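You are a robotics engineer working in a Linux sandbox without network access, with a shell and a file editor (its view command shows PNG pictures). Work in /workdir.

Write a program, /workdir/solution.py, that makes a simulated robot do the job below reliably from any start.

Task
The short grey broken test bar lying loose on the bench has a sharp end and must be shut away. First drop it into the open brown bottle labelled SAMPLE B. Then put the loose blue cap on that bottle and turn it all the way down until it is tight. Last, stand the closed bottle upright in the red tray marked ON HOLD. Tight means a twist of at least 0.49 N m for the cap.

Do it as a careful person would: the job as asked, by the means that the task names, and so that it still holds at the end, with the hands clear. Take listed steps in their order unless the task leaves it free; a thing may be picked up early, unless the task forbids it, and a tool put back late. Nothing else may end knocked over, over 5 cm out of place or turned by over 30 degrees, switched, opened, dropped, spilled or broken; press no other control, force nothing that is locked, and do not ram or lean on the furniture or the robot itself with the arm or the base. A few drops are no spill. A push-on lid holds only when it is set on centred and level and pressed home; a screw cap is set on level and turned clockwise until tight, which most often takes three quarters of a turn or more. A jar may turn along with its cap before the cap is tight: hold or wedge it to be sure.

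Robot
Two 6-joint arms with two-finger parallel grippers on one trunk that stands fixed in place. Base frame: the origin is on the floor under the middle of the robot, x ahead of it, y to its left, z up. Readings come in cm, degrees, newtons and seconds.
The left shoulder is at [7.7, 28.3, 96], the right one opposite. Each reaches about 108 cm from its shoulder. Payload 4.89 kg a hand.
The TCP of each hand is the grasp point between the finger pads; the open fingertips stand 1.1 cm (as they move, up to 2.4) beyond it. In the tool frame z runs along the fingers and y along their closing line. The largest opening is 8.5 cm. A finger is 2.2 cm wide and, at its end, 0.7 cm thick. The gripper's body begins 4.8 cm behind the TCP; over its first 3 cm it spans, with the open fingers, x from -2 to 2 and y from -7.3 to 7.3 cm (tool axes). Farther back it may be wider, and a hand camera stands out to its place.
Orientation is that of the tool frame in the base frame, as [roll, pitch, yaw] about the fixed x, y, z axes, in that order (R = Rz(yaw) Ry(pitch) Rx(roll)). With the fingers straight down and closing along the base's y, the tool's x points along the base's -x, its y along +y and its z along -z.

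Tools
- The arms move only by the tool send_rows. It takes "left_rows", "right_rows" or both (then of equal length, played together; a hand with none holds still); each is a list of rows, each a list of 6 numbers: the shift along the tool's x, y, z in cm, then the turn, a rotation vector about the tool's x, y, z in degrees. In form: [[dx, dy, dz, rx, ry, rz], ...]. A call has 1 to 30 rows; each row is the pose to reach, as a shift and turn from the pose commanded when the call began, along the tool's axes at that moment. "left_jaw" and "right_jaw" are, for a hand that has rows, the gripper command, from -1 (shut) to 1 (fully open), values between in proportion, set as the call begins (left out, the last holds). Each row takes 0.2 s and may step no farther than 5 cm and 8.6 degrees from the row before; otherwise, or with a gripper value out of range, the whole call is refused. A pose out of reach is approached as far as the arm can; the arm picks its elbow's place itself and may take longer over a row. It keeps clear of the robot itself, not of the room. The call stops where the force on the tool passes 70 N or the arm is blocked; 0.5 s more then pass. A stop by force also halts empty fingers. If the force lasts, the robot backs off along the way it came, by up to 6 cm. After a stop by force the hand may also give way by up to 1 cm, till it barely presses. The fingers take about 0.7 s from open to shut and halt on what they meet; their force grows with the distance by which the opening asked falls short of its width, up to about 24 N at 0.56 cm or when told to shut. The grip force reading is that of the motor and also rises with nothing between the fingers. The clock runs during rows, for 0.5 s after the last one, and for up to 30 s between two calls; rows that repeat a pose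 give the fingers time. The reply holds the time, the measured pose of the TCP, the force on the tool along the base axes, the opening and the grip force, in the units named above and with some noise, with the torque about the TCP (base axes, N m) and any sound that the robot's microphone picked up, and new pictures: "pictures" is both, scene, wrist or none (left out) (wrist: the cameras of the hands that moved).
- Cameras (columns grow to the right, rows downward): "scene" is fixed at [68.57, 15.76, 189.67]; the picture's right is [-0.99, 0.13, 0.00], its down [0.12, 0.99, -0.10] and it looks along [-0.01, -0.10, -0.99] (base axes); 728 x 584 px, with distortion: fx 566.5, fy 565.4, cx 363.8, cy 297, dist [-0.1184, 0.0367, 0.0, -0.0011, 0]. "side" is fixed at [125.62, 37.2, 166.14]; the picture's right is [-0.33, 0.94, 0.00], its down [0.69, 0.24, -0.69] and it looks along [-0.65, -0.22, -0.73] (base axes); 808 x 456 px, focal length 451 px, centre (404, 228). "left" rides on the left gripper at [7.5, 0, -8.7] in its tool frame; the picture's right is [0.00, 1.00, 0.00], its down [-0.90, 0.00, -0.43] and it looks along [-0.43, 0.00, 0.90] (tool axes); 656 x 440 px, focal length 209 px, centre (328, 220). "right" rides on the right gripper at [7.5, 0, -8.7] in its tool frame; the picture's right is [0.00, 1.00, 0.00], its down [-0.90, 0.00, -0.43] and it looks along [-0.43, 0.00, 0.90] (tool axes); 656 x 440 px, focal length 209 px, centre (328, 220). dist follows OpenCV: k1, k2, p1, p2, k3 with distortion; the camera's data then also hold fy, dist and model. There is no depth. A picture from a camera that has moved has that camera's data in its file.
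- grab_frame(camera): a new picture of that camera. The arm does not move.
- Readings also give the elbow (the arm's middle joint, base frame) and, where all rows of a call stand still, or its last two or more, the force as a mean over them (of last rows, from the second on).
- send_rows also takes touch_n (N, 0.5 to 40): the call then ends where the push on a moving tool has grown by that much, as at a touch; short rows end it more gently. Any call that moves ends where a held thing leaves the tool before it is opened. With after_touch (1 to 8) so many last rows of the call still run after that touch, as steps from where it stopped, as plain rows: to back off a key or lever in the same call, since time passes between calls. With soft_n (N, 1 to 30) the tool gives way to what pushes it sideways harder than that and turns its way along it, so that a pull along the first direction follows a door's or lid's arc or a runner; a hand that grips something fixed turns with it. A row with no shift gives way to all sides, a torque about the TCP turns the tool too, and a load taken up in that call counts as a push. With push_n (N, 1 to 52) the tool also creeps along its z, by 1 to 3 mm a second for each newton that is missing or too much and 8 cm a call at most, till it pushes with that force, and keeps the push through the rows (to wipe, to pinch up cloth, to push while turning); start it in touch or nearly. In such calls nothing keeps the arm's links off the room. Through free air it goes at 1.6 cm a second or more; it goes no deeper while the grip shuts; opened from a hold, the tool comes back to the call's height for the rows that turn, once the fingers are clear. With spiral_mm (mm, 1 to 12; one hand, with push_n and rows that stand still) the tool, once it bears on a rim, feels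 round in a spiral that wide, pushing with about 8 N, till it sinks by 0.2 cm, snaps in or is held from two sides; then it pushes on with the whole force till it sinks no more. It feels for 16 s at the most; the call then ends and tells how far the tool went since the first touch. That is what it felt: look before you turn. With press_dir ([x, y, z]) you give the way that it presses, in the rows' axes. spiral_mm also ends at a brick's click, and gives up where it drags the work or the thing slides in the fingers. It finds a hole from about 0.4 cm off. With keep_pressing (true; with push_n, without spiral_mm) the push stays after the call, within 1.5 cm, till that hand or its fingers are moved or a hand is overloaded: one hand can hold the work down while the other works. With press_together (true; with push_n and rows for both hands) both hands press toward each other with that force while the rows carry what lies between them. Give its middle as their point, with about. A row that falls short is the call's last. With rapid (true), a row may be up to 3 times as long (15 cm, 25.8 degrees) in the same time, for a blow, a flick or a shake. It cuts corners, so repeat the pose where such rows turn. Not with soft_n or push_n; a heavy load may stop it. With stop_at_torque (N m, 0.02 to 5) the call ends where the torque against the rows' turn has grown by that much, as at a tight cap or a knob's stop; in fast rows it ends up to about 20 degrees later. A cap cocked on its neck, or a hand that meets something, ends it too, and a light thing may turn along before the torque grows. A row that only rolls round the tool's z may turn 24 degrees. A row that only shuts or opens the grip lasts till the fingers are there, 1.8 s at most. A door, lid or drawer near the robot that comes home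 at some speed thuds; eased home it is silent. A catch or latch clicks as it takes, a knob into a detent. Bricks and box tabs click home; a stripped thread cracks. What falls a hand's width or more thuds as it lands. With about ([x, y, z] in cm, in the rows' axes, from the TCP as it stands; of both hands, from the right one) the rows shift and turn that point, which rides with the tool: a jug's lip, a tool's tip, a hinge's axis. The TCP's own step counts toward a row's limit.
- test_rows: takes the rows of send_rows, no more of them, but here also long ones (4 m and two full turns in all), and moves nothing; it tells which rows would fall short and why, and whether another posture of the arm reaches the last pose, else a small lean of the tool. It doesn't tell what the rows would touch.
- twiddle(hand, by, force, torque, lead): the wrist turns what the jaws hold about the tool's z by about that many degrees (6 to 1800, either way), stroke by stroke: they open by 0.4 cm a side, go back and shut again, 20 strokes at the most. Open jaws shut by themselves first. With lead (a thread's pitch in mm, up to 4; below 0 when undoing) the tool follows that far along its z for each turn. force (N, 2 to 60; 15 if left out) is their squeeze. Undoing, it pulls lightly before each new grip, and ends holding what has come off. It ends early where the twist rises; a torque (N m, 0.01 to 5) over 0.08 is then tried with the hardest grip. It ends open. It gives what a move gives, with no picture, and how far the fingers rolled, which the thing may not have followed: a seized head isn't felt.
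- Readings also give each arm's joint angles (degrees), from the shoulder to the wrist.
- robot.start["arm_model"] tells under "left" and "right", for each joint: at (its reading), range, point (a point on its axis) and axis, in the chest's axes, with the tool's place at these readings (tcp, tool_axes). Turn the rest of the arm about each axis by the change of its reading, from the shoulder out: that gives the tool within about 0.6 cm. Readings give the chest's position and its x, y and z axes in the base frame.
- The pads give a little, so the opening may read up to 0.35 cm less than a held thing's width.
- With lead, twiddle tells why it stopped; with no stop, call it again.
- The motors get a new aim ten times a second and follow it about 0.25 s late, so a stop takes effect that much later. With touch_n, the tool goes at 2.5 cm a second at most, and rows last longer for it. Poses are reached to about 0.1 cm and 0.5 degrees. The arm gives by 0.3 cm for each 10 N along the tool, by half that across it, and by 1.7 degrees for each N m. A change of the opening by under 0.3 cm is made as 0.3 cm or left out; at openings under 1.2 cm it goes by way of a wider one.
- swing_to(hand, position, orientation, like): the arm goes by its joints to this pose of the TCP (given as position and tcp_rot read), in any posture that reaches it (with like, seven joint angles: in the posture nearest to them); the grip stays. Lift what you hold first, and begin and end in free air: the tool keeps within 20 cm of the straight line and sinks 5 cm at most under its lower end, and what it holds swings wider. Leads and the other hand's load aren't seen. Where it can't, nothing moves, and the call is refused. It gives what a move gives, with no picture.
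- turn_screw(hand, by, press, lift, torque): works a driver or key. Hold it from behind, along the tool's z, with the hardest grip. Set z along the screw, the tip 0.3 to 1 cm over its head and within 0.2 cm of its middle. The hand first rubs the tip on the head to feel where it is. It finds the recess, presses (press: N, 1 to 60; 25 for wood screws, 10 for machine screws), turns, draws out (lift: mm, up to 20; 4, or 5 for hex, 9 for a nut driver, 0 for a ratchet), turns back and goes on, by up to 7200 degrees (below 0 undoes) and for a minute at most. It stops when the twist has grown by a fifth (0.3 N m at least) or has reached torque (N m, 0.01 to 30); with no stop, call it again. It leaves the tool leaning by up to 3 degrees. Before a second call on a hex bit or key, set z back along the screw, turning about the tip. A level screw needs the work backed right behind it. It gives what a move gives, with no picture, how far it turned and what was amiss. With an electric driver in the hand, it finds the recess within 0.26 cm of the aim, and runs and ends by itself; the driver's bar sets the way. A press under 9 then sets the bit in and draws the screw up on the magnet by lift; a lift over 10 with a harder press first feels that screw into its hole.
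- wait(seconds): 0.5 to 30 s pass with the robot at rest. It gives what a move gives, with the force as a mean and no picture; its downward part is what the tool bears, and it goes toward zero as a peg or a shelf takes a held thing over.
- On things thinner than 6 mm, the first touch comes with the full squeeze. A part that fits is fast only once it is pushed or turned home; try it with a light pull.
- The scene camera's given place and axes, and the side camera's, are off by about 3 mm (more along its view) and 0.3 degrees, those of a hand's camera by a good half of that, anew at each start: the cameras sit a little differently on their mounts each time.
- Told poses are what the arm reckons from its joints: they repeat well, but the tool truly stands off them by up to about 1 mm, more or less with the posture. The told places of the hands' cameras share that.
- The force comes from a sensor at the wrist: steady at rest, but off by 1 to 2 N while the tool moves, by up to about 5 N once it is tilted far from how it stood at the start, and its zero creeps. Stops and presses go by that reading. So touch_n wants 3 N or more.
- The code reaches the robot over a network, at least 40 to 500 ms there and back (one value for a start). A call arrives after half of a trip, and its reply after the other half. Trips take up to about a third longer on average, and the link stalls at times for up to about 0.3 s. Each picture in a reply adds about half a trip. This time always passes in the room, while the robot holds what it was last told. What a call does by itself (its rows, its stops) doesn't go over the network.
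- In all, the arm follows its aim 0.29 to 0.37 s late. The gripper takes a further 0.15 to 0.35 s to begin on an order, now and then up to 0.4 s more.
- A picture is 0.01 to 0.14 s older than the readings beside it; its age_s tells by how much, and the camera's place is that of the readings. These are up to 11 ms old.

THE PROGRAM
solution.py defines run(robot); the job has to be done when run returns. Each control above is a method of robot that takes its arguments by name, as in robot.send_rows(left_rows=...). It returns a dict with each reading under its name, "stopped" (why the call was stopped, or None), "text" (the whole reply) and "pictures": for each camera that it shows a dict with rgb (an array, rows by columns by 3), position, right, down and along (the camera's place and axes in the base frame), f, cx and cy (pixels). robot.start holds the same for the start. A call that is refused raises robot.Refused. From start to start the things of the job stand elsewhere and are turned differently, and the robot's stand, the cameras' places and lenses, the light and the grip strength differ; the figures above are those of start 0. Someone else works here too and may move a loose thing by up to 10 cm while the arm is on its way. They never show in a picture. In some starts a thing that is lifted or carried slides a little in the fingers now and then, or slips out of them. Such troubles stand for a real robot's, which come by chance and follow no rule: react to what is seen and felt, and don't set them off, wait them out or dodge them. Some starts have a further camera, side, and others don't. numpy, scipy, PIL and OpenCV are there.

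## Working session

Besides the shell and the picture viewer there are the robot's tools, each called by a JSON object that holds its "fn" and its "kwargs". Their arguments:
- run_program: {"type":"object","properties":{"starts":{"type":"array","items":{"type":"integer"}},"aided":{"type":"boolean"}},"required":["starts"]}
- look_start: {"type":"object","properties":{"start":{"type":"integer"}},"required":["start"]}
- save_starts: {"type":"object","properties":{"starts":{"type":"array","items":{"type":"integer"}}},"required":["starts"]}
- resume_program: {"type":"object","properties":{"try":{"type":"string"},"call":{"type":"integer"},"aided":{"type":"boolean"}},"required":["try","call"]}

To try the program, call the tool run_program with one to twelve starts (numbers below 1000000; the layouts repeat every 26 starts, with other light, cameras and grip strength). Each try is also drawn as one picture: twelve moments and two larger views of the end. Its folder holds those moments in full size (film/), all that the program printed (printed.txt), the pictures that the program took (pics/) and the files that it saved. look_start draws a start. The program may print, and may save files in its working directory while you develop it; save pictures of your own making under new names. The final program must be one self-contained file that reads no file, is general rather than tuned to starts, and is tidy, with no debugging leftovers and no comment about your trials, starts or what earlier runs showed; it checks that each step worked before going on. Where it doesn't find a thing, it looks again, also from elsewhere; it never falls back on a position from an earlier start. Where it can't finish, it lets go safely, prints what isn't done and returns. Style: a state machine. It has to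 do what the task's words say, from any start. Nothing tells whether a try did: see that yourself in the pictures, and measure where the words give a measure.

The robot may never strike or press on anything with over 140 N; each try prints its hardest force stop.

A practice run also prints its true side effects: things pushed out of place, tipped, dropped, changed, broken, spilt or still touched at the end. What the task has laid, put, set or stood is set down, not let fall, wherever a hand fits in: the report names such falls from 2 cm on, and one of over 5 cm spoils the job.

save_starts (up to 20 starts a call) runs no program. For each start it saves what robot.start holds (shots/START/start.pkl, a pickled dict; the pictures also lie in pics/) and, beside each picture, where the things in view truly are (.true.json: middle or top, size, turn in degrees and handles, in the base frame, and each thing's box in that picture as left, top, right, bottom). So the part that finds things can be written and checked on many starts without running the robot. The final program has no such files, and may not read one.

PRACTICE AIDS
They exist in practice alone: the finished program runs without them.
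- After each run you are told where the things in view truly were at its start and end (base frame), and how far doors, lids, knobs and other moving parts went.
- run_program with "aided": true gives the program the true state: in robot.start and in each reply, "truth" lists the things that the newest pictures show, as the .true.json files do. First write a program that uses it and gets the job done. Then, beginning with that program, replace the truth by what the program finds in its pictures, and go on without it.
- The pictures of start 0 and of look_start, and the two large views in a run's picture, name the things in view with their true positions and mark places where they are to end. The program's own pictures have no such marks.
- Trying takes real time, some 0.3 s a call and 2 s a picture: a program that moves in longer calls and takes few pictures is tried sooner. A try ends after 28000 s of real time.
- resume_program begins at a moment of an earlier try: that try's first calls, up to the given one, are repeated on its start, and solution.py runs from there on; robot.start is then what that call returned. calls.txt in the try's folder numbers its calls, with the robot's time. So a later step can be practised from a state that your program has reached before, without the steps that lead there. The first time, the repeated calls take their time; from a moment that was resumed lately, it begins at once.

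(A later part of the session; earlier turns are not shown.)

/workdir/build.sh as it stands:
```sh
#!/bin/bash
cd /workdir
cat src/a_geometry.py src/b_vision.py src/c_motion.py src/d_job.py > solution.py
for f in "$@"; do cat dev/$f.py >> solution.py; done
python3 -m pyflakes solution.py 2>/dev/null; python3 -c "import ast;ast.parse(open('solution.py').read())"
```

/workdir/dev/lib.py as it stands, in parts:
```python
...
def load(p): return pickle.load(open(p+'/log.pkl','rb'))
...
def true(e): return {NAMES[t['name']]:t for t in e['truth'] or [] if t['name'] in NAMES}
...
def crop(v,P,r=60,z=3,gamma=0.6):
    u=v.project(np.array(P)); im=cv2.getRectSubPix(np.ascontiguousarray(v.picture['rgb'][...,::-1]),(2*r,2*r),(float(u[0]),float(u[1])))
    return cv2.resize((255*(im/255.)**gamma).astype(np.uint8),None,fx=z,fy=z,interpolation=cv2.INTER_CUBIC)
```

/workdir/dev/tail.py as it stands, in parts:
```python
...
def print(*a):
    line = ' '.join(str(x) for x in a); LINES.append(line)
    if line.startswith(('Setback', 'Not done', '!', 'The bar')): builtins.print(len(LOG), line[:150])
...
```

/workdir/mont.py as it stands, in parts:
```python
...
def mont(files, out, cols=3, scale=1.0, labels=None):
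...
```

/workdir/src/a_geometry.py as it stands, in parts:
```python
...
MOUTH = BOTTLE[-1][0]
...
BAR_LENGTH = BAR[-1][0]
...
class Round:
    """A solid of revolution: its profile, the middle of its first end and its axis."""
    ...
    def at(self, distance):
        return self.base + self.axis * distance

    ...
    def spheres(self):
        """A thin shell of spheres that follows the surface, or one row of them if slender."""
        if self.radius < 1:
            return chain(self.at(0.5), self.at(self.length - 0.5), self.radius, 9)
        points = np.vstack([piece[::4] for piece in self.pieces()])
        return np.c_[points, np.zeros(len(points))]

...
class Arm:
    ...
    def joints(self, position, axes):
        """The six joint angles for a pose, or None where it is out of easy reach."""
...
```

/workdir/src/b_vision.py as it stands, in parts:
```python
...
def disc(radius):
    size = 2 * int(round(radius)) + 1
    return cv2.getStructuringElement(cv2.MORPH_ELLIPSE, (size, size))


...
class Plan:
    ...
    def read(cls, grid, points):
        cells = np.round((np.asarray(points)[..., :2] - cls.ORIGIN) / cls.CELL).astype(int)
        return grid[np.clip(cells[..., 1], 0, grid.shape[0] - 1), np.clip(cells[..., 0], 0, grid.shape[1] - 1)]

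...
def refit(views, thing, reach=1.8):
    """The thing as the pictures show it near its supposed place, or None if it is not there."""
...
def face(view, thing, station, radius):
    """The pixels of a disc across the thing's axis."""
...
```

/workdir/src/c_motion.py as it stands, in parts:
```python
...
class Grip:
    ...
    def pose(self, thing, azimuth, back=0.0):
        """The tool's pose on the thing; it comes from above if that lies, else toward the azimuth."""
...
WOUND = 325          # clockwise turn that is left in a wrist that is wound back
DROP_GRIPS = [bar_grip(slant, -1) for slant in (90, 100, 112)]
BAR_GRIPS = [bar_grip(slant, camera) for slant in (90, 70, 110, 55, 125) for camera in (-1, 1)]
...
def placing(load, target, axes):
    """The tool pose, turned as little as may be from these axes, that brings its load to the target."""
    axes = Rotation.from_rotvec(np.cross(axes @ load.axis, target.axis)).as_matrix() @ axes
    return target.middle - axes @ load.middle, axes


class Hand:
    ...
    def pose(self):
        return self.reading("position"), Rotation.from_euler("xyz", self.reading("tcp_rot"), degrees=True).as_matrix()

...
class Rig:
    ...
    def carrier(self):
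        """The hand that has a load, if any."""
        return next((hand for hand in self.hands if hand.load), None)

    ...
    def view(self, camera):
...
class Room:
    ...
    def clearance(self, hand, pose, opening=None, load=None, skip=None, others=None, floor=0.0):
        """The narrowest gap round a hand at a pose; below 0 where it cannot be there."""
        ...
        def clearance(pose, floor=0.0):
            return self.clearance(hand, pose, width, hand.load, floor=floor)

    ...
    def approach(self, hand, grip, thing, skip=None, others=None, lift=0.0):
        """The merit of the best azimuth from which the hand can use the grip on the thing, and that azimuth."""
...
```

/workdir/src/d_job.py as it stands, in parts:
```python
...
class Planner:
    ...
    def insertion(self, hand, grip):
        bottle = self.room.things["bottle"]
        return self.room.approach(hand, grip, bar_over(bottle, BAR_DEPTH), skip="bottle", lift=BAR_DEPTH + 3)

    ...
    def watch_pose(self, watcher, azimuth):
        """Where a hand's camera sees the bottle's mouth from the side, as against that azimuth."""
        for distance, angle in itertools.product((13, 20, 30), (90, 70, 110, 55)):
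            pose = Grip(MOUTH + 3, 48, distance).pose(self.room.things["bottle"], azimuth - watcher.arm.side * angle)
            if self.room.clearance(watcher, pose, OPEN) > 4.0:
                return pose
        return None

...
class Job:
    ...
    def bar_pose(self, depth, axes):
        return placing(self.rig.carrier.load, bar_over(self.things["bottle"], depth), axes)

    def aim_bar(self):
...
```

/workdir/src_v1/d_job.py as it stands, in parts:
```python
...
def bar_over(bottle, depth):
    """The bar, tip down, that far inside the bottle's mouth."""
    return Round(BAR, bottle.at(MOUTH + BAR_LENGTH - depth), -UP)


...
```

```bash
            LOG.append(dict(n=len(LOG), control=control, who=names, args={k: v for k, v in a.items() if 'rows' not in k}, readings={k: v for k, v in self.rig.readings.items() if k not in ('pictures', 'truth')},
                            pictures={k: {**v, 'rgb': cv2.imencode('.png', v['rgb'])[1]} for k, v in (rep.get('pictures') or {}).items()}, truth=rep.get('truth'),
                            things={k: (t.profile, t.base, t.axis) for k, t in self.things.items()}, loads={h.name: (h.load.profile, h.load.base, h.load.axis) for h in self.rig.hands if h.load},
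                            tray=self.room.tray and (*self.room.tray.middle[:2], self.room.tray.azimuth)))
            extra = [l for l in rep['text'].split('\n') if l and not l.startswith(('left', 'right', 'chest', 'clock'))] if control != 'grab_frame' else []
            extra = [l for l in extra if 'changed by as much' not in l]
            if extra: print('   @', len(LOG), self.rig.readings['clock'], [l[:110] for l in extra])
            if 'turn_cap' in names and control == 'send_rows' and 'roll' in names:
                h = self.plan[1].hand
                if h.reading('moment')[2] > 0.14: print('   turn', self.turned, h.pose[0], h.reading('moment'), h.other.reading('moment'), h.reading('gripper_force'))
            return rep
        self.rig.call = logged
    def attempt(self, step):
        print(step.__name__.upper())
        def wrapped():
            try: return step()
            except Setback: raise
            except Exception:
                print('! ' + traceback.format_exc()); raise
        wrapped.__name__ = step.__name__
        return super().attempt(wrapped)
    def survey(self):
        state = super().survey()
        print('   t', self.rig.readings['clock'], 'n', len(LOG), {k: (t.middle.round(1).tolist(), t.axis.round(1).tolist()) for k, t in self.things.items()}, 'tray', self.room.tray.middle[:2], 'cap_on', self.cap_on)
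        return state
    def choose(self):
        state = super().choose()
        def d(p):
            if isinstance(p, Taking): return (p.hand.name, p.grip.slant, p.grip.station, p.azimuth and round(p.azimuth))
            if isinstance(p, Round): return p.middle.round(1).tolist(), p.axis.round(1).tolist()
            return [d(x) for x in p] if p else None
        print('   plan', d(self.plan))
        return state
JOB = Dev
def run(robot):
    try:
        JOB(robot).run()
    finally:
        pickle.dump(LOG, open('log.pkl', 'wb')); open('dev.txt', 'w').write('\n'.join(LINES) + '\n')
E
cat > dev/t_plan.py <<'E'
import sys; sys.path.insert(0,'/workdir')
from dev.lib import *
np.set_printoptions(precision=1, suppress=True)
def d(p):
    if isinstance(p, Taking): return (p.hand.name[0], p.grip.slant, p.azimuth and round(p.azimuth))
    if isinstance(p, Round): return p.middle.round(0).tolist()[:2]
    return [d(x) for x in p] if p else None
class Fake:
    class Refused(Exception): pass
    def __init__(s,st): s.start=st
    def grab_frame(s,camera): return {'pictures':{camera:s.start['pictures'][camera]}}
def put(J,h,pose):
    r=J.rig.readings; r[h.name+'_position']=pose[0]; r[h.name+'_tcp_rot']=Rotation.from_matrix(pose[1]).as_euler('xyz',degrees=True); r[h.name+'_joint angles']=np.insert(h.arm.joints(*pose),2,0)
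def job(s):
    J=Job(Fake(pickle.load(open(f'shots/{s}/start.pkl','rb'))))
    J.park=lambda *a:None
    J.survey()
    for h in J.rig.hands: put(J,h,h.rest)
    return J
if __name__=='__main__':
  for s in range(int(sys.argv[1]),int(sys.argv[2])):
    J=job(s); out=f"{s} bot {J.things['bottle'].base[:2]}"; t0=time.time()
    for _ in range(8):
        try: st=J.choose()
        except Setback as e: out+=' FAIL '+str(e); break
        out+=f' | {st.name[:6]} {d(J.plan)}'.replace("'",'')
        if st is State.REARRANGE: J.things[J.plan[1].kind]=J.plan[1]
        elif st is State.TAKE_BAR:
            h,g,_=J.plan; az=J.planner.insertion(h,g)[1]; put(J,h,g.pose(bar_over(J.things['bottle'],-2.5),az)); w=J.planner.watch_pose(h.other,az)
            out+=f' az {az:.0f} q {h.joints.round()} W {w and (round(azimuth_of(w[1][:,2])-az), round(apart(w[0],J.things["bottle"].base)))}'; put(J,h,h.rest)
            J.bar_in=True; del J.things['bar']
        elif st is State.INSPECT_BOTTLE: J.tight=J.cap_on=True; del J.things['cap']; J.things['bottle']=Round(CAPPED,J.things['bottle'].base,UP)
        else: break
    print(out,f'{time.time()-t0:.0f}s')
E
./build.sh tail; (python3 dev/t_plan.py 0 13 > /tmp/p1.txt 2>&1 &  python3 dev/t_plan.py 13 26 > /tmp/p2.txt 2>&1; wait); cat /tmp/p1.txt /tmp/p2.txt
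```

```text
0 bot [68.1 13.7] | TAKE_B (l, 100, -16) az -25 q [  6.  30. 124. 234.  72.  -3.] W (110, 10) | INSPEC [(l, 65, -25), (r, 0, 174)] | TAKE_B [(l, 55, -25), [93.0, 14.0]] 0s
1 bot [67.2 25.7] | REARRA [(l, 55, -15), [70.0, 6.0]] | TAKE_B (l, 100, -16) az -29 q [ 13.  34. 115. 229.  74.  -3.] W (110, 10) | INSPEC [(l, 65, -29), (r, 0, 173)] | TAKE_B [(l, 55, -29), [105.0, 14.0]] 0s
2 bot [68.8 13.4] | TAKE_B (l, 112, -20) az -25 q [  7.  22. 123. 212.  74.  -7.] W (110, 10) | INSPEC [(l, 65, -25), (r, 0, 170)] | TAKE_B [(l, 55, -25), [92.0, 7.0]] 0s
3 bot [79.4  7.7] | TAKE_B (l, 100, -16) az -25 q [ 11.  41. 102. 222.  76.  -2.] W (110, 10) | INSPEC [(r, 65, 4), (l, 0, 132)] | TAKE_B [(l, 55, -25), [99.0, 12.0]] 0s
4 bot [64.5  5.9] | TAKE_B (l, 100, -20) az -32 q [ 13.  31. 123. 233.  72.  -3.] W (110, 10) | INSPEC [(l, 65, -32), (r, 0, 170)] | TAKE_B [(l, 55, -32), [96.0, 11.0]] 0s
5 bot [88.5 -4. ] | TAKE_B (l, 100, -16) az -29 q [ 18.  54.  73. 207.  79.  -2.] W (110, 10) | REARRA [(r, 55, 40), [70.0, 6.0]] | INSPEC [(l, 65, -29), (r, 0, 174)] | TAKE_B [(l, 55, -29), [102.0, 16.0]] 0s
6 bot [74.6  3.7] | TAKE_B (l, 100, -16) az -29 q [ 14.  39. 106. 224.  76.  -3.] W (110, 10) | INSPEC [(l, 65, -29), (r, 0, 144)] | TAKE_B [(l, 55, -29), [102.0, 18.0]] 0s
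7 bot [71.9  1.8] | TAKE_B (l, 100, -23) az -31 q [ 16.  37. 109. 226.  75.  -3.] W (110, 10) | INSPEC [(l, 65, -31), (r, 0, 167)] | TAKE_B [(l, 55, -31), [102.0, 5.0]] 0s
8 bot [64.  -6.3] | TAKE_B (l, 100, -20) az -40 q [ 24.  36. 112. 227.  75.  -3.] W (110, 10) | INSPEC [(l, 65, -40), (r, 0, 171)] | TAKE_B [(r, 55, 32), [91.0, 6.0]] 0s
9 bot [70.9  8.5] | TAKE_B (l, 100, -16) az -27 q [ 11.  34. 116. 229.  74.  -3.] W (110, 10) | INSPEC [(l, 65, -27), (r, 0, 174)] | TAKE_B [(l, 55, -27), [99.0, 13.0]] 0s
10 bot [66.8  0.8] | TAKE_B (l, 100, -16) az -34 q [ 18.  34. 115. 229.  74.  -3.] W (110, 10) | INSPEC [(l, 65, -34), (r, 0, 174)] | TAKE_B [(l, 55, -34), [91.0, 12.0]] 0s
11 bot [72.2 -9.8] | TAKE_B (l, 100, -18) az -38 q [ 25.  43.  96. 219.  77.  -2.] W (110, 10) | INSPEC [(l, 65, -38), (r, 0, 140)] | TAKE_B [(r, 55, 26), [100.0, 10.0]] 0s
12 bot [85.3 -1.8] | TAKE_B (l, 100, -16) az -29 q [ 17.  50.  82. 212.  78.  -2.] W (110, 10) | REARRA [(r, 55, 42), [70.0, 6.0]] | INSPEC [(l, 65, -29), (r, 0, 174)] | TAKE_B [(l, 55, -29), [91.0, 18.0]] 0s
13 bot [ 65.8 -10.6] | TAKE_B (l, 100, -20) az -41 q [ 27.  39. 104. 223.  76.  -3.] W (110, 10) | INSPEC [(l, 65, -41), (r, 0, 140)] | TAKE_B [(r, 55, 28), [91.0, 10.0]] 0s
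14 bot [ 85.6 -17.8] | TAKE_B (l, 100, -24) az -37 q [ 26.  60.  60. 200.  80.  -2.] W (110, 10) | REARRA [(r, 55, 17), [73.0, 0.0]] | INSPEC [(l, 65, -32), (r, 0, 166)] | TAKE_B [(r, 55, 32), [104.0, 2.0]] 0s
15 bot [ 67.8 -16.8] | TAKE_B (l, 100, -20) az -44 q [ 31.  45.  93. 217.  77.  -2.] W (110, 10) | INSPEC [(l, 65, -44), (r, 0, 171)] | TAKE_B [(r, 55, 22), [100.0, 7.0]] 0s
16 bot [ 84.9 -18. ] | TAKE_B (l, 100, -19) az -37 q [ 27.  60.  61. 201.  80.  -2.] W (110, 10) | REARRA [(r, 55, 17), [76.0, 3.0]] | INSPEC [(l, 65, -29), (r, 0, 169)] | TAKE_B [(l, 55, -29), [97.0, 11.0]] 0s
17 bot [68.2 -1.4] | TAKE_B (l, 100, -16) az -35 q [ 19.  36. 111. 227.  75.  -3.] W (110, 10) | INSPEC [(r, 65, 18), (l, 0, 132)] | TAKE_B [(l, 55, -35), [105.0, 15.0]] 0s
18 bot [64.7 -7.3] | TAKE_B (l, 100, -20) az -40 q [ 25.  37. 109. 226.  75.  -3.] W (110, 10) | INSPEC [(l, 65, -40), (r, 0, 170)] | TAKE_B [(r, 55, 31), [92.0, 12.0]] 0s
19 bot [ 86.3 -20.8] | TAKE_B (l, 100, -24) az -38 q [ 28.  64.  53. 196.  80.  -2.] W (110, 10) | REARRA [(r, 55, 15), [73.0, 0.0]] | INSPEC [(l, 65, -32), (r, 0, 167)] | TAKE_B [(l, 55, -32), [104.0, 6.0]] 0s
20 bot [ 77.1 -17.4] | TAKE_B (l, 100, -20) az -40 q [ 28.  52.  78. 209.  79.  -2.] W (110, 10) | REARRA [(r, 55, 19), [73.0, 3.0]] | INSPEC [(l, 65, -30), (r, 0, 171)] | TAKE_B [(l, 55, -30), [99.0, 11.0]] 0s
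21 bot [72.2  9.6] | TAKE_B (l, 100, -15) az -26 q [ 10.  34. 115. 229.  74.  -3.] W (110, 10) | INSPEC [(l, 65, -26), (r, 0, 173)] | TAKE_B [(l, 55, -26), [100.0, 12.0]] 0s
22 bot [ 91.2 -17.3] | TAKE_B (l, 100, -23) az -35 q [ 25.  67.  47. 193.  80.  -2.] W (110, 10) | REARRA [(r, 55, 16), [73.0, 0.0]] | INSPEC [(l, 65, -32), (r, 0, 165)] | TAKE_B [(l, 55, -32), [95.0, -2.0]] 0s
23 bot [ 73.3 -13. ] | TAKE_B (l, 100, -16) az -39 q [ 27.  46.  90. 216.  78.  -2.] W (110, 10) | INSPEC [(r, 65, 38), (l, 0, 101)] | TAKE_B [(r, 55, 23), [94.0, 18.0]] 0s
24 bot [77.3  9.8] | TAKE_B (l, 100, -15) az -24 q [  9.  38. 107. 225.  75.  -3.] W (110, 10) | REARRA [(l, 55, -24), [76.0, -18.0]] | INSPEC [(l, 65, -41), (r, 0, 173)] | TAKE_B [(l, 55, -41), [100.0, 14.0]] 0s
25 bot [69.2 18.5] | REARRA [(l, 55, -20), [73.0, 30.0]] | TAKE_B (l, 100, -24) az -10 q [ -8.  30. 124. 234.  72.  -3.] W (110, 10) | REARRA [(l, 55, -10), [73.0, 0.0]] | INSPEC [(l, 65, -32), (r, 0, 166)] | TAKE_B [(l, 55, -32), [96.0, 5.0]] 1s
```

```bash
cd /workdir && python3 - <<'E'
from dev.t_plan import *
J=job(3); h=J.rig.left; g=DROP_GRIPS[0]; bar=J.things['bar']; bot=J.things['bottle']
print(J.room.approach(h,g,bar,lift=10), J.planner.insertion(h,g), g.depth)
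p=g.pose(bar,0); print(p, h.arm.joints(*p), J.room.clearance(h,p,3.6,skip='bar'))
s=h.spheres(p,3.6); print((s[:,2]-s[:,3]).min())
E
```

```text
(3.0, -16.21941754119306) None 1.847954164959908
(array([75.3, 23.4, 82.6]), array([[ 0., -1., -0.],
       [-1., -0.,  0.],
       [-0.,  0., -1.]])) [  4.3  40.6  82.5 123.2  90.   94.5] 4.407612018496591
80.20045940483205
```

```bash
cd /workdir && python3 - <<'E'
p='/workdir/src/c_motion.py'; s=open(p).read()
s=s.replace("for slant in (90, 100, 112)]","for slant in (100, 112)]")
open(p,'w').write(s)
p='/workdir/src/d_job.py'; s=open(p).read()
s=s.replace("itertools.product((13, 20, 30), (90, 70, 110, 55))","itertools.product((16, 22, 30), (90, 105, 70, 55))")
s=s.replace('''        return placing(self.rig.carrier.load, bar_over(self.things["bottle"], depth), axes)
''','''        """The pose with these axes in which the bar reaches that far through the middle of the mouth."""
        return self.things["bottle"].at(MOUTH) - axes @ self.rig.carrier.load.at(BAR_LENGTH - depth), axes
''')
open(p,'w').write(s)
E
./build.sh tail; python3 dev/t_plan.py 0 3
```

```text
0 bot [68.1 13.7] | TAKE_B (l, 100, -16) az -25 q [  6.  30. 124. 234.  72.  -3.] W (90, 12) | INSPEC [(l, 65, -25), (r, 0, 174)] | TAKE_B [(l, 55, -25), [93.0, 14.0]] 0s
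1 bot [67.2 25.7] | REARRA [(l, 55, -15), [70.0, 6.0]] | TAKE_B (l, 100, -16) az -29 q [ 13.  34. 115. 229.  74.  -3.] W (90, 12) | INSPEC [(l, 65, -29), (r, 0, 173)] | TAKE_B [(l, 55, -29), [105.0, 14.0]] 0s
2 bot [68.8 13.4] | TAKE_B (l, 112, -20) az -25 q [  7.  22. 123. 212.  74.  -7.] W (90, 12) | INSPEC [(l, 65, -25), (r, 0, 170)] | TAKE_B [(l, 55, -25), [92.0, 7.0]] 0s
```

{"fn": "run_program", "kwargs": {"starts": [4,2,12,14,15,16], "aided": true}}

```text
start 4: the program ran to its end; ended at 244 s after 102 calls; force stops 0; side effects: none; picture: runs/015_start4/film.png
truly, at the start (base frame, cm): pulled bar half middle [75.0, 17.0, 80.8], turned 90.0 degrees; lab bottle middle [64.2, 5.8, 86.8], turned -41.0 degrees; red hold tray middle [95.3, 10.6, 81.5], turned 73.0 degrees
truly, at the end (base frame, cm): lab bottle middle [95.4, 10.4, 87.2], turned -33.0 degrees; red hold tray middle [95.3, 10.6, 81.5], turned 73.0 degrees
truly, parts that move: third gauging bench drawer slides from 0 (shut) to 380 (open) mm: 0 at the start, 0 to 0 on the way, 0 at the end; fourth gauging bench top drawer slides from 0 (shut) to 380 (open) mm: 0 at the start, 0 to 0 on the way, 0 at the end; fourth gauging bench middle drawer slides from 0 (shut) to 380 (open) mm: 0 at the start, 0 to 0 on the way, 0 at the end

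start 2: the program ran to its end; ended at 221 s after 98 calls; force stops 0; side effects: none; picture: runs/015_start2/film.png
truly, at the start (base frame, cm): pulled bar half middle [75.0, 17.0, 80.8], turned 90.0 degrees; lab bottle middle [68.2, 13.5, 86.8], turned 179.0 degrees; red hold tray middle [92.0, 7.5, 81.5], turned -116.0 degrees
truly, at the end (base frame, cm): pulled bar half middle [91.4, 7.7, 85.9], turned -16.0 degrees; lab bottle middle [91.9, 7.4, 87.2], turned 179.0 degrees; red hold tray middle [92.0, 7.5, 81.5], turned -116.0 degrees
truly, parts that move: third gauging bench drawer slides from 0 (shut) to 380 (open) mm: 0 at the start, 0 to 0 on the way, 0 at the end; fourth gauging bench top drawer slides from 0 (shut) to 380 (open) mm: 0 at the start, 0 to 0 on the way, 0 at the end; fourth gauging bench middle drawer slides from 0 (shut) to 380 (open) mm: 0 at the start, 0 to 0 on the way, 0 at the end

start 12: the program ran to its end; ended at 267 s after 114 calls; force stops 0; side effects: none; picture: runs/015_start12/film.png
truly, at the start (base frame, cm): pulled bar half middle [75.0, 22.1, 80.8], turned 90.0 degrees; lab bottle middle [84.9, -1.5, 86.8], turned 99.0 degrees; red hold tray middle [90.5, 17.9, 81.5], turned -16.0 degrees
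truly, at the end (base frame, cm): pulled bar half middle [91.2, 18.4, 85.9], turned -19.0 degrees; lab bottle middle [90.6, 18.2, 87.2], turned 112.0 degrees; red hold tray middle [90.5, 17.9, 81.5], turned -16.0 degrees
truly, parts that move: third gauging bench drawer slides from 0 (shut) to 380 (open) mm: 0 at the start, 0 to 0 on the way, 0 at the end; fourth gauging bench top drawer slides from 0 (shut) to 380 (open) mm: 0 at the start, 0 to 0 on the way, 0 at the end; fourth gauging bench middle drawer slides from 0 (shut) to 380 (open) mm: 0 at the start, 0 to 0 on the way, 0 at the end

start 14: the program ran to its end; ended at 294 s after 130 calls; force stops 0; side effects: none; picture: runs/015_start14/film.png
truly, at the start (base frame, cm): pulled bar half middle [75.0, 12.1, 80.8], turned 90.0 degrees; lab bottle middle [85.6, -17.5, 86.8], turned 37.0 degrees; red hold tray middle [104.3, 2.1, 81.5], turned -100.0 degrees
truly, at the end (base frame, cm): pulled bar half middle [90.5, -11.7, 80.8], turned -81.0 degrees; lab bottle middle [104.3, 2.3, 87.2], turned 48.0 degrees; red hold tray middle [104.3, 2.1, 81.5], turned -100.0 degrees
truly, parts that move: third gauging bench drawer slides from 0 (shut) to 380 (open) mm: 0 at the start, 0 to 0 on the way, 0 at the end; fourth gauging bench top drawer slides from 0 (shut) to 380 (open) mm: 0 at the start, 0 to 0 on the way, 0 at the end; fourth gauging bench middle drawer slides from 0 (shut) to 380 (open) mm: 0 at the start, 0 to 0 on the way, 0 at the end
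20 Setback in drop_bar: the bar met the bottle.

start 15: the program ran to its end; ended at 218 s after 102 calls; force stops 0; side effects: none; picture: runs/015_start15/film.png
truly, at the start (base frame, cm): pulled bar half middle [75.0, 17.0, 80.8], turned 90.0 degrees; lab bottle middle [67.6, -17.2, 86.8], turned 97.0 degrees; red hold tray middle [100.1, 6.1, 81.5], turned 86.0 degrees
truly, at the end (base frame, cm): pulled bar half middle [102.5, 5.4, 85.9], turned -34.0 degrees; lab bottle middle [102.6, 4.6, 87.2], turned 101.0 degrees; red hold tray middle [100.1, 6.1, 81.5], turned 86.0 degrees
truly, parts that move: third gauging bench drawer slides from 0 (shut) to 380 (open) mm: 0 at the start, 0 to 0 on the way, 0 at the end; fourth gauging bench top drawer slides from 0 (shut) to 380 (open) mm: 0 at the start, 0 to 0 on the way, 0 at the end; fourth gauging bench middle drawer slides from 0 (shut) to 380 (open) mm: 0 at the start, 0 to 0 on the way, 0 at the end

start 16: the program ran to its end; ended at 168 s after 97 calls; force stops 0; side effects: lab bottle is still touched; picture: runs/015_start16/film.png
truly, at the start (base frame, cm): pulled bar half middle [80.0, 17.0, 80.8], turned 90.0 degrees; lab bottle middle [84.7, -18.0, 86.8], turned -176.0 degrees; red hold tray middle [97.0, 11.0, 81.5], turned 166.0 degrees
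truly, at the end (base frame, cm): pulled bar half middle [78.6, -12.6, 80.8], turned -130.0 degrees; lab bottle middle [76.0, 3.0, 86.8], turned -164.0 degrees; red hold tray middle [97.0, 11.0, 81.5], turned 166.0 degrees; cap middle [82.0, -10.0, 81.3], turned 90.0 degrees; inspection card middle [103.0, -8.0, 80.0], turned -94.0 degrees; third gauging bench drawer middle [82.0, 34.0, 66.5], slid to 0.0 (shut 0.0, open 38.0); fourth gauging bench top drawer middle [82.0, -28.0, 66.5], slid to 0.0 (shut 0.0, open 38.0); green accepted tray middle [100.0, 33.0, 81.5], turned -89.0 degrees
truly, parts that move: third gauging bench drawer slides from 0 (shut) to 380 (open) mm: 0 at the start, 0 to 0 on the way, 0 at the end; fourth gauging bench top drawer slides from 0 (shut) to 380 (open) mm: 0 at the start, 0 to 0 on the way, 0 at the end
40 Setback in inspect_bottle: the bottle is not where it was.
53 Setback in rearrange: the bottle met something on the way down.
56 Setback in put_down: the bottle met something on the way down.
59 Setback in put_down: the bottle met something on the way down.
62 Setback in put_down: the bottle met something on the way down.
65 Setback in put_down: the bottle met something on the way down.
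68 Setback in put_down: the bottle met something on the way down.
71 Setback in put_down: the bottle met something on the way down.
74 Setback in put_down: the bottle met something on the way down.
77 Setback in put_down: the bottle met something on the way down.
80 Setback in put_down: the bottle met something on the way down.
83 Setback in put_down: the bottle met something on the way down.
86 Setback in put_down: the bottle met something on the way down.
89 Setback in put_down: the bottle met something on the way down.
92 Setback in put_down: the bottle met something on the way down.
95 Setback in put_down: the bottle met something on the way down.
97 Setback in put_down: the bottle met something on the way down.
97 Not done: turn the cap tight.
97 Not done: stand the bottle in the red tray.
97 The bar was let go inside the mouth, but I could not see it in the bottle.
```

```bash
cd /workdir; for s in 14 16; do echo == $s; head -45 runs/015_start$s/dev.txt | cut -c1-220; done; for s in 4 2 12 15; do echo == $s; grep -E "held|aim_bar|store_bottle|mind" runs/015_start$s/dev.txt| cut -c1-220; done
python3 - <<'E'
from dev.lib import *
ims=[];lab=[]
for p in sorted(glob.glob('runs/015_*')):
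    L=load(p)
    for e in [e for e in L if e['pictures'] and 'aim_bar' in e['who']]:
        v=view(e); b=Round(*e['things']['bottle']); ims.append(crop(v,b.at(15),100,1.5,0.8)); lab.append(p[9:]+' '+str(e['n']))
mont(ims[:16],'v/a.png',4,1,lab)
E
```

```text
== 14
SURVEY
   t 6.1 n 3 {'bottle': ([85.6, -17.8, 86.8], [0.0, 0.0, 1.0]), 'cap': ([76.9, -15.4, 81.3], [0.0, 0.0, 1.0]), 'bar': ([75.0, 11.6, 80.8], [0.0, -1.0, 0.0])} tray [104.29   1.69] cap_on False
CHOOSE
   plan ('left', 100, 3.4, -24)
TAKE_BAR
   refit 6 mind_bottle bottle err [-0.01 -0.32  0.  ] was [-0.01 -0.32  0.  ] [array([0.99, 1.  ])]
   refit 8 sight bar err [ 0.08  0.02 -0.05] was [-0.05 -0.55 -0.05] [array([0.95, 1.  ])]
AIM_BAR
   held 17 belief err [-0.11 -0.03  0.04] true tilt 180 fit err [ 0.35 -0.63 -0.12] fit pitch -9.0 [array([0.97, 0.67]), array([0.85, 0.78])]
   refit 17 sight bottle err [-0.18 -0.03  0.  ] was [-0.01 -0.32  0.  ] [array([0.76, 0.27]), array([0.71, 1.  ])]
DROP_BAR
Setback in drop_bar: the bar met the bottle.
RECOVER
SURVEY
   t 57.8 n 27 {'bottle': ([85.5, -17.8, 86.8], [0.0, 0.0, 1.0]), 'cap': ([77.1, -14.9, 81.3], [0.0, 0.0, 1.0])} tray [104.29   1.68] cap_on False
CHOOSE
   plan ('left', 100, 3.4, -24)
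AIM_BAR
   held 31 belief err [ 0.43 -0.66 -0.17] true tilt 179 fit err [ 1.06 -1.34  0.01] fit pitch -11.4 [array([0.97, 0.76]), array([0.83, 0.85])]
   refit 31 sight bottle err [0.27 0.62 0.  ] was [-0.07 -0.29  0.  ] [array([0.3 , 0.35]), array([0.92, 1.  ])]
DROP_BAR
   @ 34 72.7 ['heard: thud']
SURVEY
   t 84.3 n 38 {'bottle': ([86.4, -19.6, 86.8], [0.0, 0.0, 1.0]), 'cap': ([76.9, -15.5, 81.3], [0.0, 0.0, 1.0])} tray [104.3    1.69] cap_on False
CHOOSE
   plan [('right', 55, 7.0, 16), ([73.0, 0.0, 86.8], [0.0, 0.0, 1.0])]
REARRANGE
   refit 40 mind_bottle bottle err [0.58 0.56 0.  ] was [ 0.  -0.3  0. ] [array([0.91, 1.  ])]
   refit 42 sight bottle err [0.82 0.66 0.  ] was [ 0.  -0.3  0. ] [array([0.94, 1.  ])]
SURVEY
   t 118.0 n 52 {'bottle': ([72.5, -1.1, 86.8], [0.0, 0.0, 1.0]), 'cap': ([76.9, -15.4, 81.3], [0.0, 0.0, 1.0])} tray [104.29   1.69] cap_on False
CHOOSE
   plan [('left', 65, 5.6, -33), ('right', 0, 1.3, 166)]
INSPECT_BOTTLE
   refit 55 sight bottle err [0.35 0.24 0.  ] was [ 0.18 -0.55  0.  ] [array([0.98, 1.  ])]
   refit 57 sight bottle err [ 0.03 -0.04  0.  ] was [0.35 0.24 0.  ] [array([0.9, 1. ])]
HOLD_BOTTLE
   refit 61 mind_bottle bottle err [ 0.22 -0.55  0.  ] was [0.19 0.1  0.  ] [array([0.97, 0.76])]
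   refit 63 sight bottle err [ 0.4  -0.66  0.  ] was [0.19 0.1  0.  ] [array([1., 1.])]
TAKE_CAP
   refit 70 sight cap err [0.18 0.08 0.  ] was [-0.09 -0.45  0.  ] [array([1., 1.])]
SET_CAP
   @ 78 184.9 ['the right tool went since the first touch: [0.21, 0.12, -1.56]', 'stopped in row 3 (right hand): it sank and bears again, or is held from two sides; the commanded pose is now t']
TURN_CAP
GRIP_CAP
== 16
SURVEY
   t 5.9 n 3 {'bottle': ([84.9, -18.0, 86.8], [0.0, 0.0, 1.0]), 'cap': ([82.1, -10.1, 81.3], [0.0, 0.0, 1.0]), 'bar': ([80.2, 16.9, 80.8], [-0.0, -1.0, 0.0])} tray [97.18 11.01] cap_on False
CHOOSE
   plan ('left', 100, 3.4, -19)
TAKE_BAR
   refit 6 mind_bottle bottle err [ 0.24 -0.04  0.  ] was [ 0.24 -0.04  0.  ] [array([0.99, 1.  ])]
   refit 8 sight bar err [ 0.21  0.01 -0.05] was [ 0.23 -0.12 -0.05] [array([0.98, 1.  ])]
AIM_BAR
   held 17 belief err [ 0.05 -0.03 -0.01] true tilt 180 fit err [ 0.81 -0.83  0.16] fit pitch -17.5 [array([0.97, 0.65]), array([0.85, 0.76])]
   refit 17 sight bottle err [-0.16  0.03  0.  ] was [ 0.24 -0.04  0.  ] [array([0.93, 0.27]), array([0.74, 1.  ])]
DROP_BAR
   @ 20 46.2 ['heard: thud, thud']
SURVEY
   t 57.5 n 24 {'bottle': ([87.6, -20.3, 86.8], [0.0, 0.0, 1.0]), 'cap': ([82.1, -10.1, 81.3], [0.0, 0.0, 1.0])} tray [97.18 11.01] cap_on False
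CHOOSE
   plan [('right', 55, 7.0, 15), ([76.0, 3.0, 86.8], [0.0, 0.0, 1.0])]
REARRANGE
   refit 26 mind_bottle bottle err [0.28 0.33 0.  ] was [ 0.24 -0.03  0.  ] [array([0.79, 1.  ])]
   refit 28 sight bottle err [0.61 0.39 0.  ] was [ 0.24 -0.03  0.  ] [array([0.84, 1.  ])]
SURVEY
   t 89.8 n 38 {'bottle': ([75.7, 2.5, 86.8], [0.0, 0.0, 1.0]), 'cap': ([82.1, -10.1, 81.3], [0.0, 0.0, 1.0])} tray [97.18 11.01] cap_on False
CHOOSE
   plan [('left', 65, 5.6, -30), ('right', 0, 1.3, 169)]
INSPECT_BOTTLE
   refit 40 sight bottle err FAILED was [-6.49 -7.48  0.  ] [array([0.01, 1.  ])]
Setback in inspect_bottle: the bottle is not where it was.
RECOVER
SURVEY
   t 100.5 n 42 {'bottle': ([82.4, 9.9, 86.8], [0.0, 0.0, 1.0]), 'cap': ([82.1, -10.1, 81.3], [0.0, 0.0, 1.0])} tray [97.18 10.99] cap_on False
CHOOSE
   plan [('left', 55, 7.0, -23), ([76.0, 3.0, 86.8], [0.0, 0.0, 1.0])]
REARRANGE
   refit 44 mind_bottle bottle err [-0.03 -0.04  0.  ] was [ 0.18 -0.08  0.  ] [array([0.91, 1.  ])]
   refit 46 sight bottle err [ 0.14 -0.14  0.  ] was [ 0.18 -0.08  0.  ] [array([0.85, 1.  ])]
Setback in rearrange: the bottle met something on the way down.
RECOVER
SURVEY
   t 122.0 n 54 {'cap': ([82.1, -10.1, 81.3], [0.0, 0.0, 1.0])} tray [97.18 11.01] cap_on False
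CHOOSE
   plan [('left', 55, 7.0, -23), ([76.0, 3.0, 86.8], [0.0, 0.0, 1.0])]
PUT_DOWN
Setback in put_down: the bottle met something on the way down.
RECOVER
SURVEY
   t 125.0 n 57 {'cap': ([82.1, -10.1, 81.3], [0.0, 0.0, 1.0])} tray [97.18 11.01] cap_on False
== 4
   refit 5 mind_bottle bottle err [0.03 0.16 0.  ] was [0.33 0.11 0.  ] [array([0.76, 1.  ])]
   held 16 belief err [-0.04  0.09 -0.11] true tilt 180 fit err [-0.27 -0.22  0.24] fit pitch 0.5 [array([0.8 , 0.75]), array([0.98, 0.71])]
   refit 32 mind_bottle bottle err [0.21 0.   0.  ] was [-0.14 -0.06  0.  ] [array([0.86, 0.77])]
   refit 88 mind_bottle bottle err [0.23 0.03 0.3 ] was [-0.07  0.14  0.3 ] [array([0.92, 1.  ])]
   refit 96 store_bottle bottle err [0.07 0.16 0.19] was [ 0.29 -0.11  0.2 ] [array([0.97, 0.33])]
== 2
   refit 5 mind_bottle bottle err [0.15 0.09 0.  ] was [ 0.58 -0.14  0.  ] [array([0.85, 1.  ])]
   held 16 belief err [-0.27  0.03 -0.02] true tilt 177 fit err [-0.07 -0.17 -0.21] fit pitch -1.7 [array([0.94, 0.64]), array([0.99, 0.75])]
   refit 31 mind_bottle bottle err [-0.08 -0.18  0.  ] was [-0.13 -0.04  0.  ] [array([0.79, 0.75])]
   refit 84 mind_bottle bottle err [ 0.16 -0.33  0.3 ] was [ 0.54 -0.1   0.3 ] [array([0.87, 1.  ])]
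   refit 92 store_bottle bottle err [ 0.56 -0.04  0.29] was [ 0.38 -0.23  0.3 ] [array([0.98, 0.55])]
== 12
   refit 6 mind_bottle bottle err [ 0.42 -0.35  0.  ] was [ 0.45 -0.33  0.  ] [array([0.9, 1. ])]
   held 17 belief err [-0.06  0.03 -0.15] true tilt 180 fit err [ 0.44  0.21 -0.21] fit pitch 0.0 [array([0.84, 0.79]), array([0.98, 0.75])]
   refit 26 mind_bottle bottle err [0.58 0.33 0.  ] was [ 0.45 -0.33  0.  ] [array([0.91, 1.  ])]
   refit 46 mind_bottle bottle err [-0.21 -0.11  0.  ] was [0.14 0.09 0.  ] [array([0.93, 0.74])]
   refit 100 mind_bottle bottle err [-0.13 -0.21  0.3 ] was [ 0.33 -0.29  0.3 ] [array([1., 1.])]
   refit 108 store_bottle bottle err [ 0.38 -0.43  0.42] was [ 0.35 -0.13  0.43] [array([0.89, 0.65])]
== 15
   refit 6 mind_bottle bottle err [0.22 0.38 0.  ] was [0.22 0.38 0.  ] [array([1., 1.])]
   held 17 belief err [-0.04  0.07  0.08] true tilt 179 fit err [ 0.    0.16 -0.04] fit pitch -1.0 [array([0.92, 0.65]), array([0.99, 0.67])]
   refit 33 mind_bottle bottle err [ 0.76 -0.69  0.  ] was [-0.16  0.02  0.  ] [array([0.86, 0.83])]
   @ 50 116.8 ['the right tool went since the first touch: [-0.05, -0.12, -1.56]', 'stopped in row 3 (right hand): it sank and bears again, or is held from two sides; the commanded pose is now t']
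   refit 88 mind_bottle bottle err [0.21 0.13 0.3 ] was [0.27 0.28 0.3 ] [array([0.89, 1.  ])]
   refit 96 store_bottle bottle err [-1.22  2.25  0.58] was [0.44 0.25 0.58] [array([0.68, 0.42])]
```

View /workdir/v/a.png

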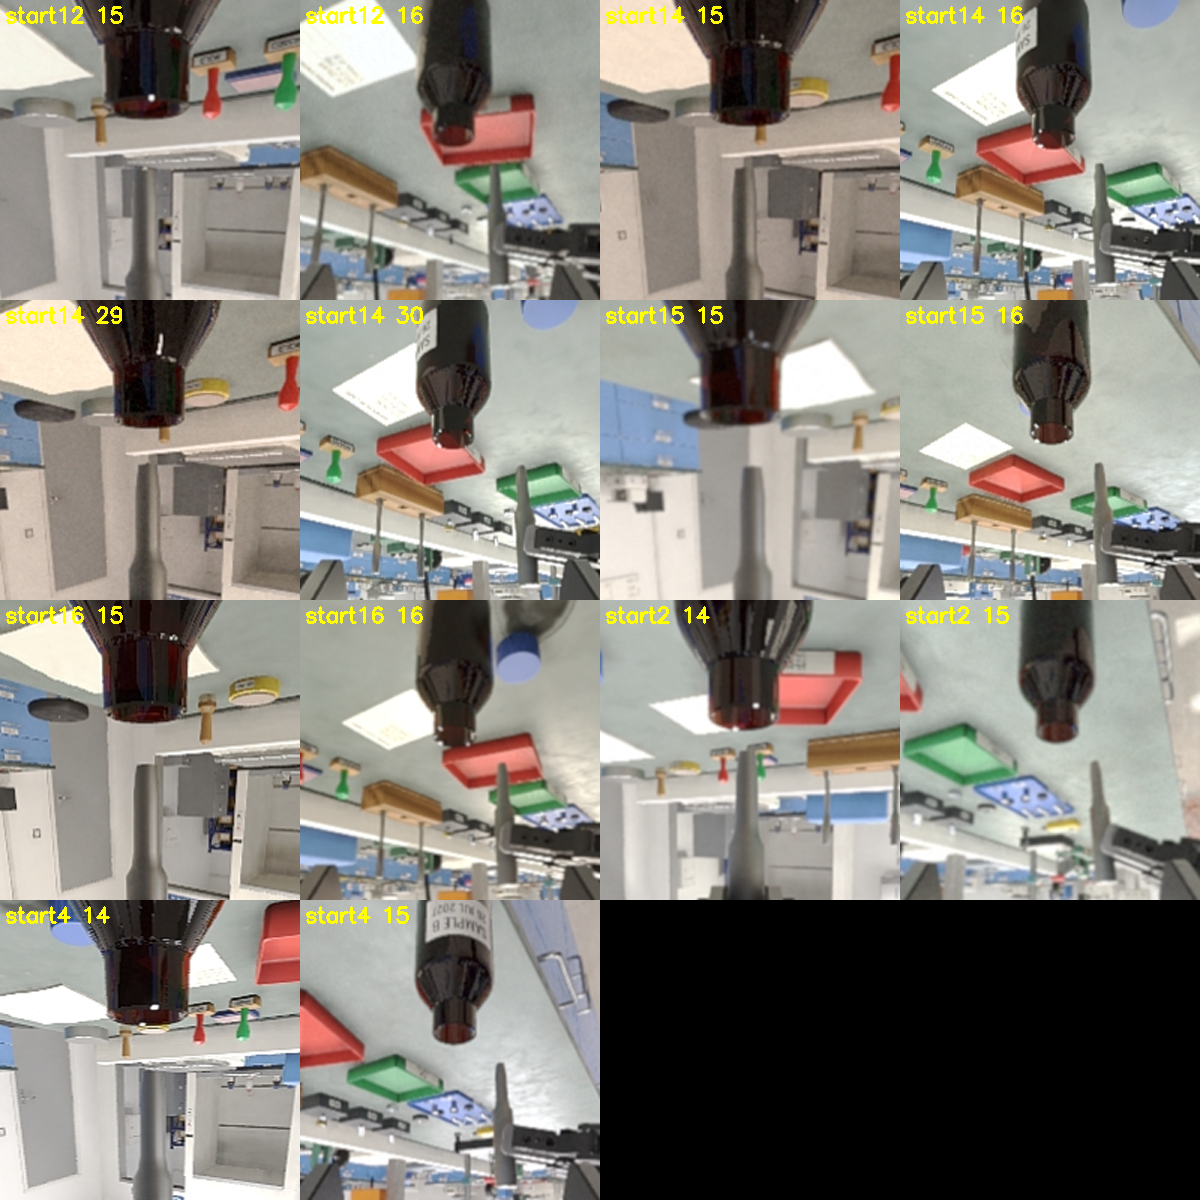

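```bash
cd /workdir && python3 - <<'E'
from dev.lib import *
L=load('runs/015_start16')
for e in L[44:60]:
    r=e['readings']; t=true(e).get('bottle')
    print(e['n'],r['clock'],e['control'],e['who'][2:5],r['left_position'],r['left_tcp_rot'],r['left_gripper_width'],r['left_contact_force'], t and (t['centre'],t['tilt']), e['args'])
print([l for l in L[52]['readings']['text'].split('\n') if not l.startswith(('left','right','chest'))])
ims=[]
for e in L[44:60]:
    if e['pictures']: k,p=pic(e); ims.append(p['rgb'][...,::-1].copy())
L=load('runs/015_start15')
e=[e for e in L if e['pictures'] and 'store_bottle' in e['who']][0]; v=view(e); ims=ims[:2]+[crop(v,[100,6,88],100,2.5,0.8)]+[cv2.imread(sorted(glob.glob('runs/015_start16/film/*'))[-2])]
mont(ims,'v/a.png',2,0.8)
E
```

```text
44 107.2 send_rows ['go', 'take', 'pick_up'] [75.26, 12.9, 92.4] [-179.9, 55.0, 157.3] 8.48 [3.4, -2.7, 2.0] ([82.2, 10.0, 86.8], 0) {}
45 107.2 grab_frame ['pick_up', 'rearrange', 'wrapped'] [75.26, 12.9, 92.4] [-179.9, 55.0, 157.3] 8.48 [3.4, -2.7, 2.0] ([82.2, 10.0, 86.8], 0) {'camera': 'left'}
46 108.6 send_rows ['go', 'move', 'take'] [76.19, 12.37, 91.67] [-179.9, 55.0, 157.3] 8.48 [2.7, -2.9, 1.8] ([82.2, 10.0, 86.8], 0) {}
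47 109.8 send_rows ['go', 'move', 'take'] [76.35, 12.4, 91.55] [-179.9, 55.0, 157.3] 8.48 [4.1, -3.5, 1.6] ([82.2, 10.0, 86.8], 0) {}
48 114.5 send_rows ['feel', 'close_in', 'take'] [81.99, 10.09, 87.31] [179.3, 55.0, 156.7] 8.48 [3.1, -2.8, 1.7] ([82.2, 10.0, 86.8], 0) {'touch_n': 4.0}
49 117.0 send_rows ['close_on', 'close_in', 'take'] [81.99, 10.1, 87.32] [179.3, 55.1, 156.6] 6.76 [3.8, -2.9, 2.3] ([82.2, 10.0, 86.8], 0) {'left_jaw': -1.0}
50 118.3 send_rows ['go', 'pick_up', 'rearrange'] [82.02, 10.1, 88.27] [179.3, 55.0, 156.7] 6.76 [3.1, -3.3, -1.4] ([82.2, 10.0, 87.7], 0) {}
51 120.7 send_rows ['go', 'travel', 'hover'] [75.58, 3.2, 89.49] [179.2, 55.2, 150.3] 6.72 [3.3, -1.8, 3.6] ([76.0, 3.0, 86.8], 0) {}
52 122.0 send_rows ['feel', 'set_down', 'rearrange'] [75.58, 3.22, 89.48] [179.2, 55.3, 150.3] 6.72 [3.8, -2.4, 2.5] ([76.0, 3.0, 86.8], 0) {'touch_n': 4.0}
53 122.0 grab_frame ['survey', 'survey', 'wrapped'] [75.58, 3.22, 89.48] [179.2, 55.3, 150.3] 6.72 [3.8, -2.4, 2.5] ([76.0, 3.0, 86.8], 0) {'camera': 'scene'}
54 123.9 send_rows ['go', 'travel', 'hover'] [75.66, 3.15, 89.48] [179.2, 55.4, 150.3] 6.72 [2.9, -1.8, 4.6] ([76.1, 2.9, 86.8], 0) {}
55 125.0 send_rows ['feel', 'set_down', 'put_down'] [75.69, 3.14, 89.5] [179.6, 55.1, 150.6] 6.72 [2.7, -2.2, 2.7] ([76.1, 2.9, 86.8], 0) {'touch_n': 4.0}
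56 125.0 grab_frame ['survey', 'survey', 'wrapped'] [75.69, 3.14, 89.5] [179.6, 55.1, 150.6] 6.72 [2.7, -2.2, 2.7] ([76.1, 2.9, 86.8], 0) {'camera': 'scene'}
57 126.9 send_rows ['go', 'travel', 'hover'] [75.56, 3.24, 89.47] [179.2, 55.3, 150.3] 6.72 [4.1, -3.5, 5.5] ([76.0, 3.0, 86.8], 0) {}
58 128.0 send_rows ['feel', 'set_down', 'put_down'] [75.58, 3.24, 89.48] [179.2, 55.1, 150.3] 6.72 [3.7, -3.5, 3.3] ([76.0, 3.0, 86.8], 0) {'touch_n': 4.0}
59 128.0 grab_frame ['survey', 'survey', 'wrapped'] [75.58, 3.24, 89.48] [179.2, 55.1, 150.3] 6.72 [3.7, -3.5, 3.3] ([76.0, 3.0, 86.8], 0) {'camera': 'scene'}
['clock: 122.0', "stopped in row 2 (left hand): the force on the tool changed by as much as was asked; the commanded pose now lies on the row's line, as far along as the tool got"]
```

View /workdir/v/a.png

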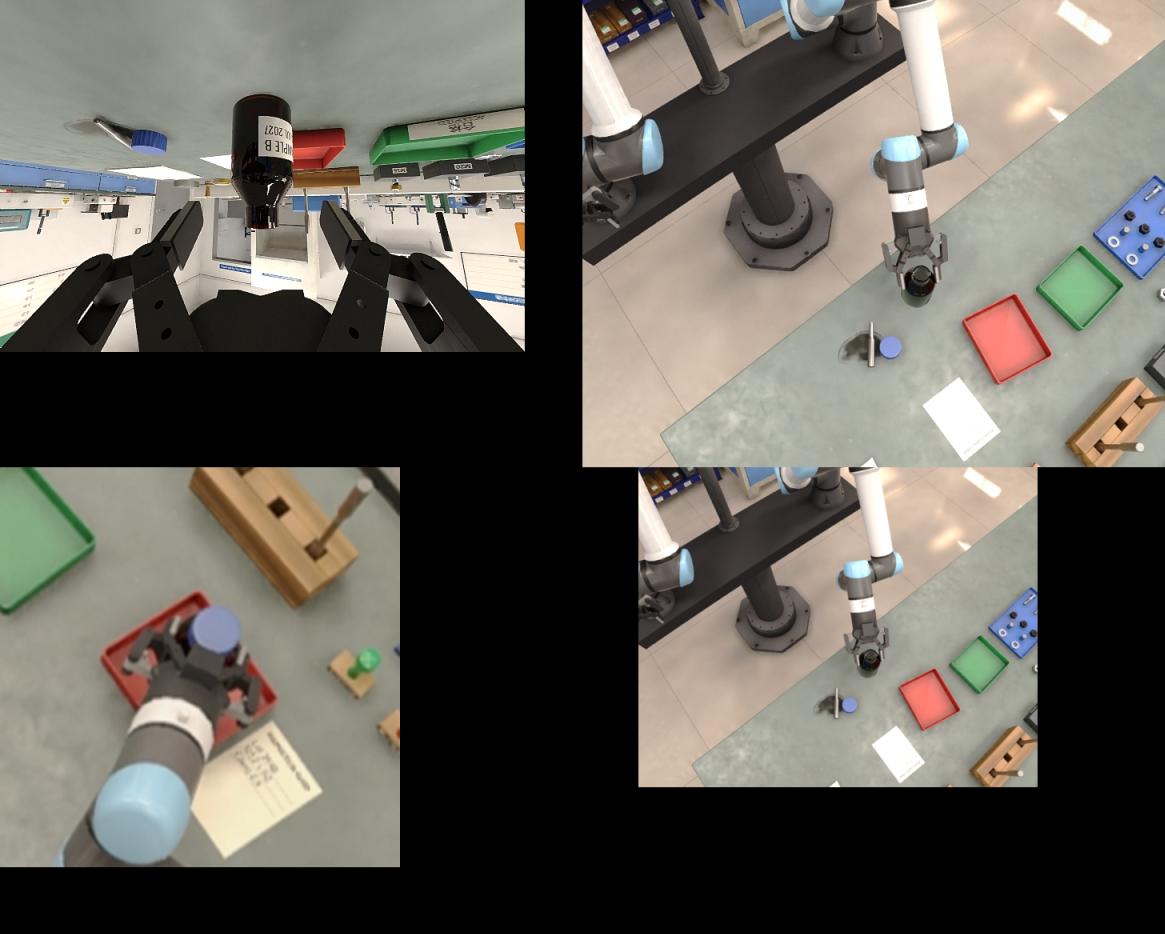

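```bash
cd /workdir && cat > /tmp/inside.py <<'E'
from dev.lib import *
for p in sorted(glob.glob('runs/010_*')+glob.glob('runs/009_*')+glob.glob('runs/015_*')):
    L=load(p); out=[]
    for e in [e for e in L if e['pictures'] and 'inspect_bottle' in e['who']][:2]:
        v=view(e); b=refit([v],Round(*e['things']['bottle']))
        if b is None: continue
        m=face(v,b,MOUTH,1.35); lev=np.percentile(v.light[v.free>0],60)
        er=cv2.erode(np.where(m,v.light,0).astype(np.float32),disc(2))
        out.append((round(float(er.max()-lev),2),round(float(er.max()-np.percentile(v.light[m],25)),2)))
    if out: print(p[5:],out)
E
python3 - < /tmp/inside.py
```

```text
009_start0 [(0.13, 1.21), (-0.62, 0.51)]
009_start3 [(-0.6, 0.31), (0.42, 1.31)]
010_start1 [(-0.04, 1.17), (0.04, 1.26)]
010_start10 [(-0.46, 0.73), (0.05, 1.03)]
010_start11 [(-0.06, 1.1), (-0.8, 0.34)]
010_start12 [(-0.91, 0.3), (0.04, 1.19)]
010_start13 [(-0.71, 0.55), (-0.11, 0.92)]
010_start2 [(0.02, 0.93), (-0.67, 0.39)]
010_start5 [(-0.87, 0.32), (-0.23, 1.02)]
010_start6 [(0.01, 1.06), (0.03, 1.12)]
010_start7 [(0.0, 1.17), (0.1, 1.08)]
010_start8 [(-0.36, 0.74), (0.07, 1.0)]
010_start9 [(0.01, 1.1), (-0.63, 0.37)]
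015_start12 [(-0.01, 1.13), (0.08, 1.25)]
015_start14 [(-0.82, 0.28), (-0.85, 0.32)]
015_start15 [(-0.59, 0.87), (0.39, 1.4)]
015_start2 [(-0.45, 0.58), (-0.13, 0.75)]
015_start4 [(-0.03, 1.07), (-0.02, 1.11)]
```

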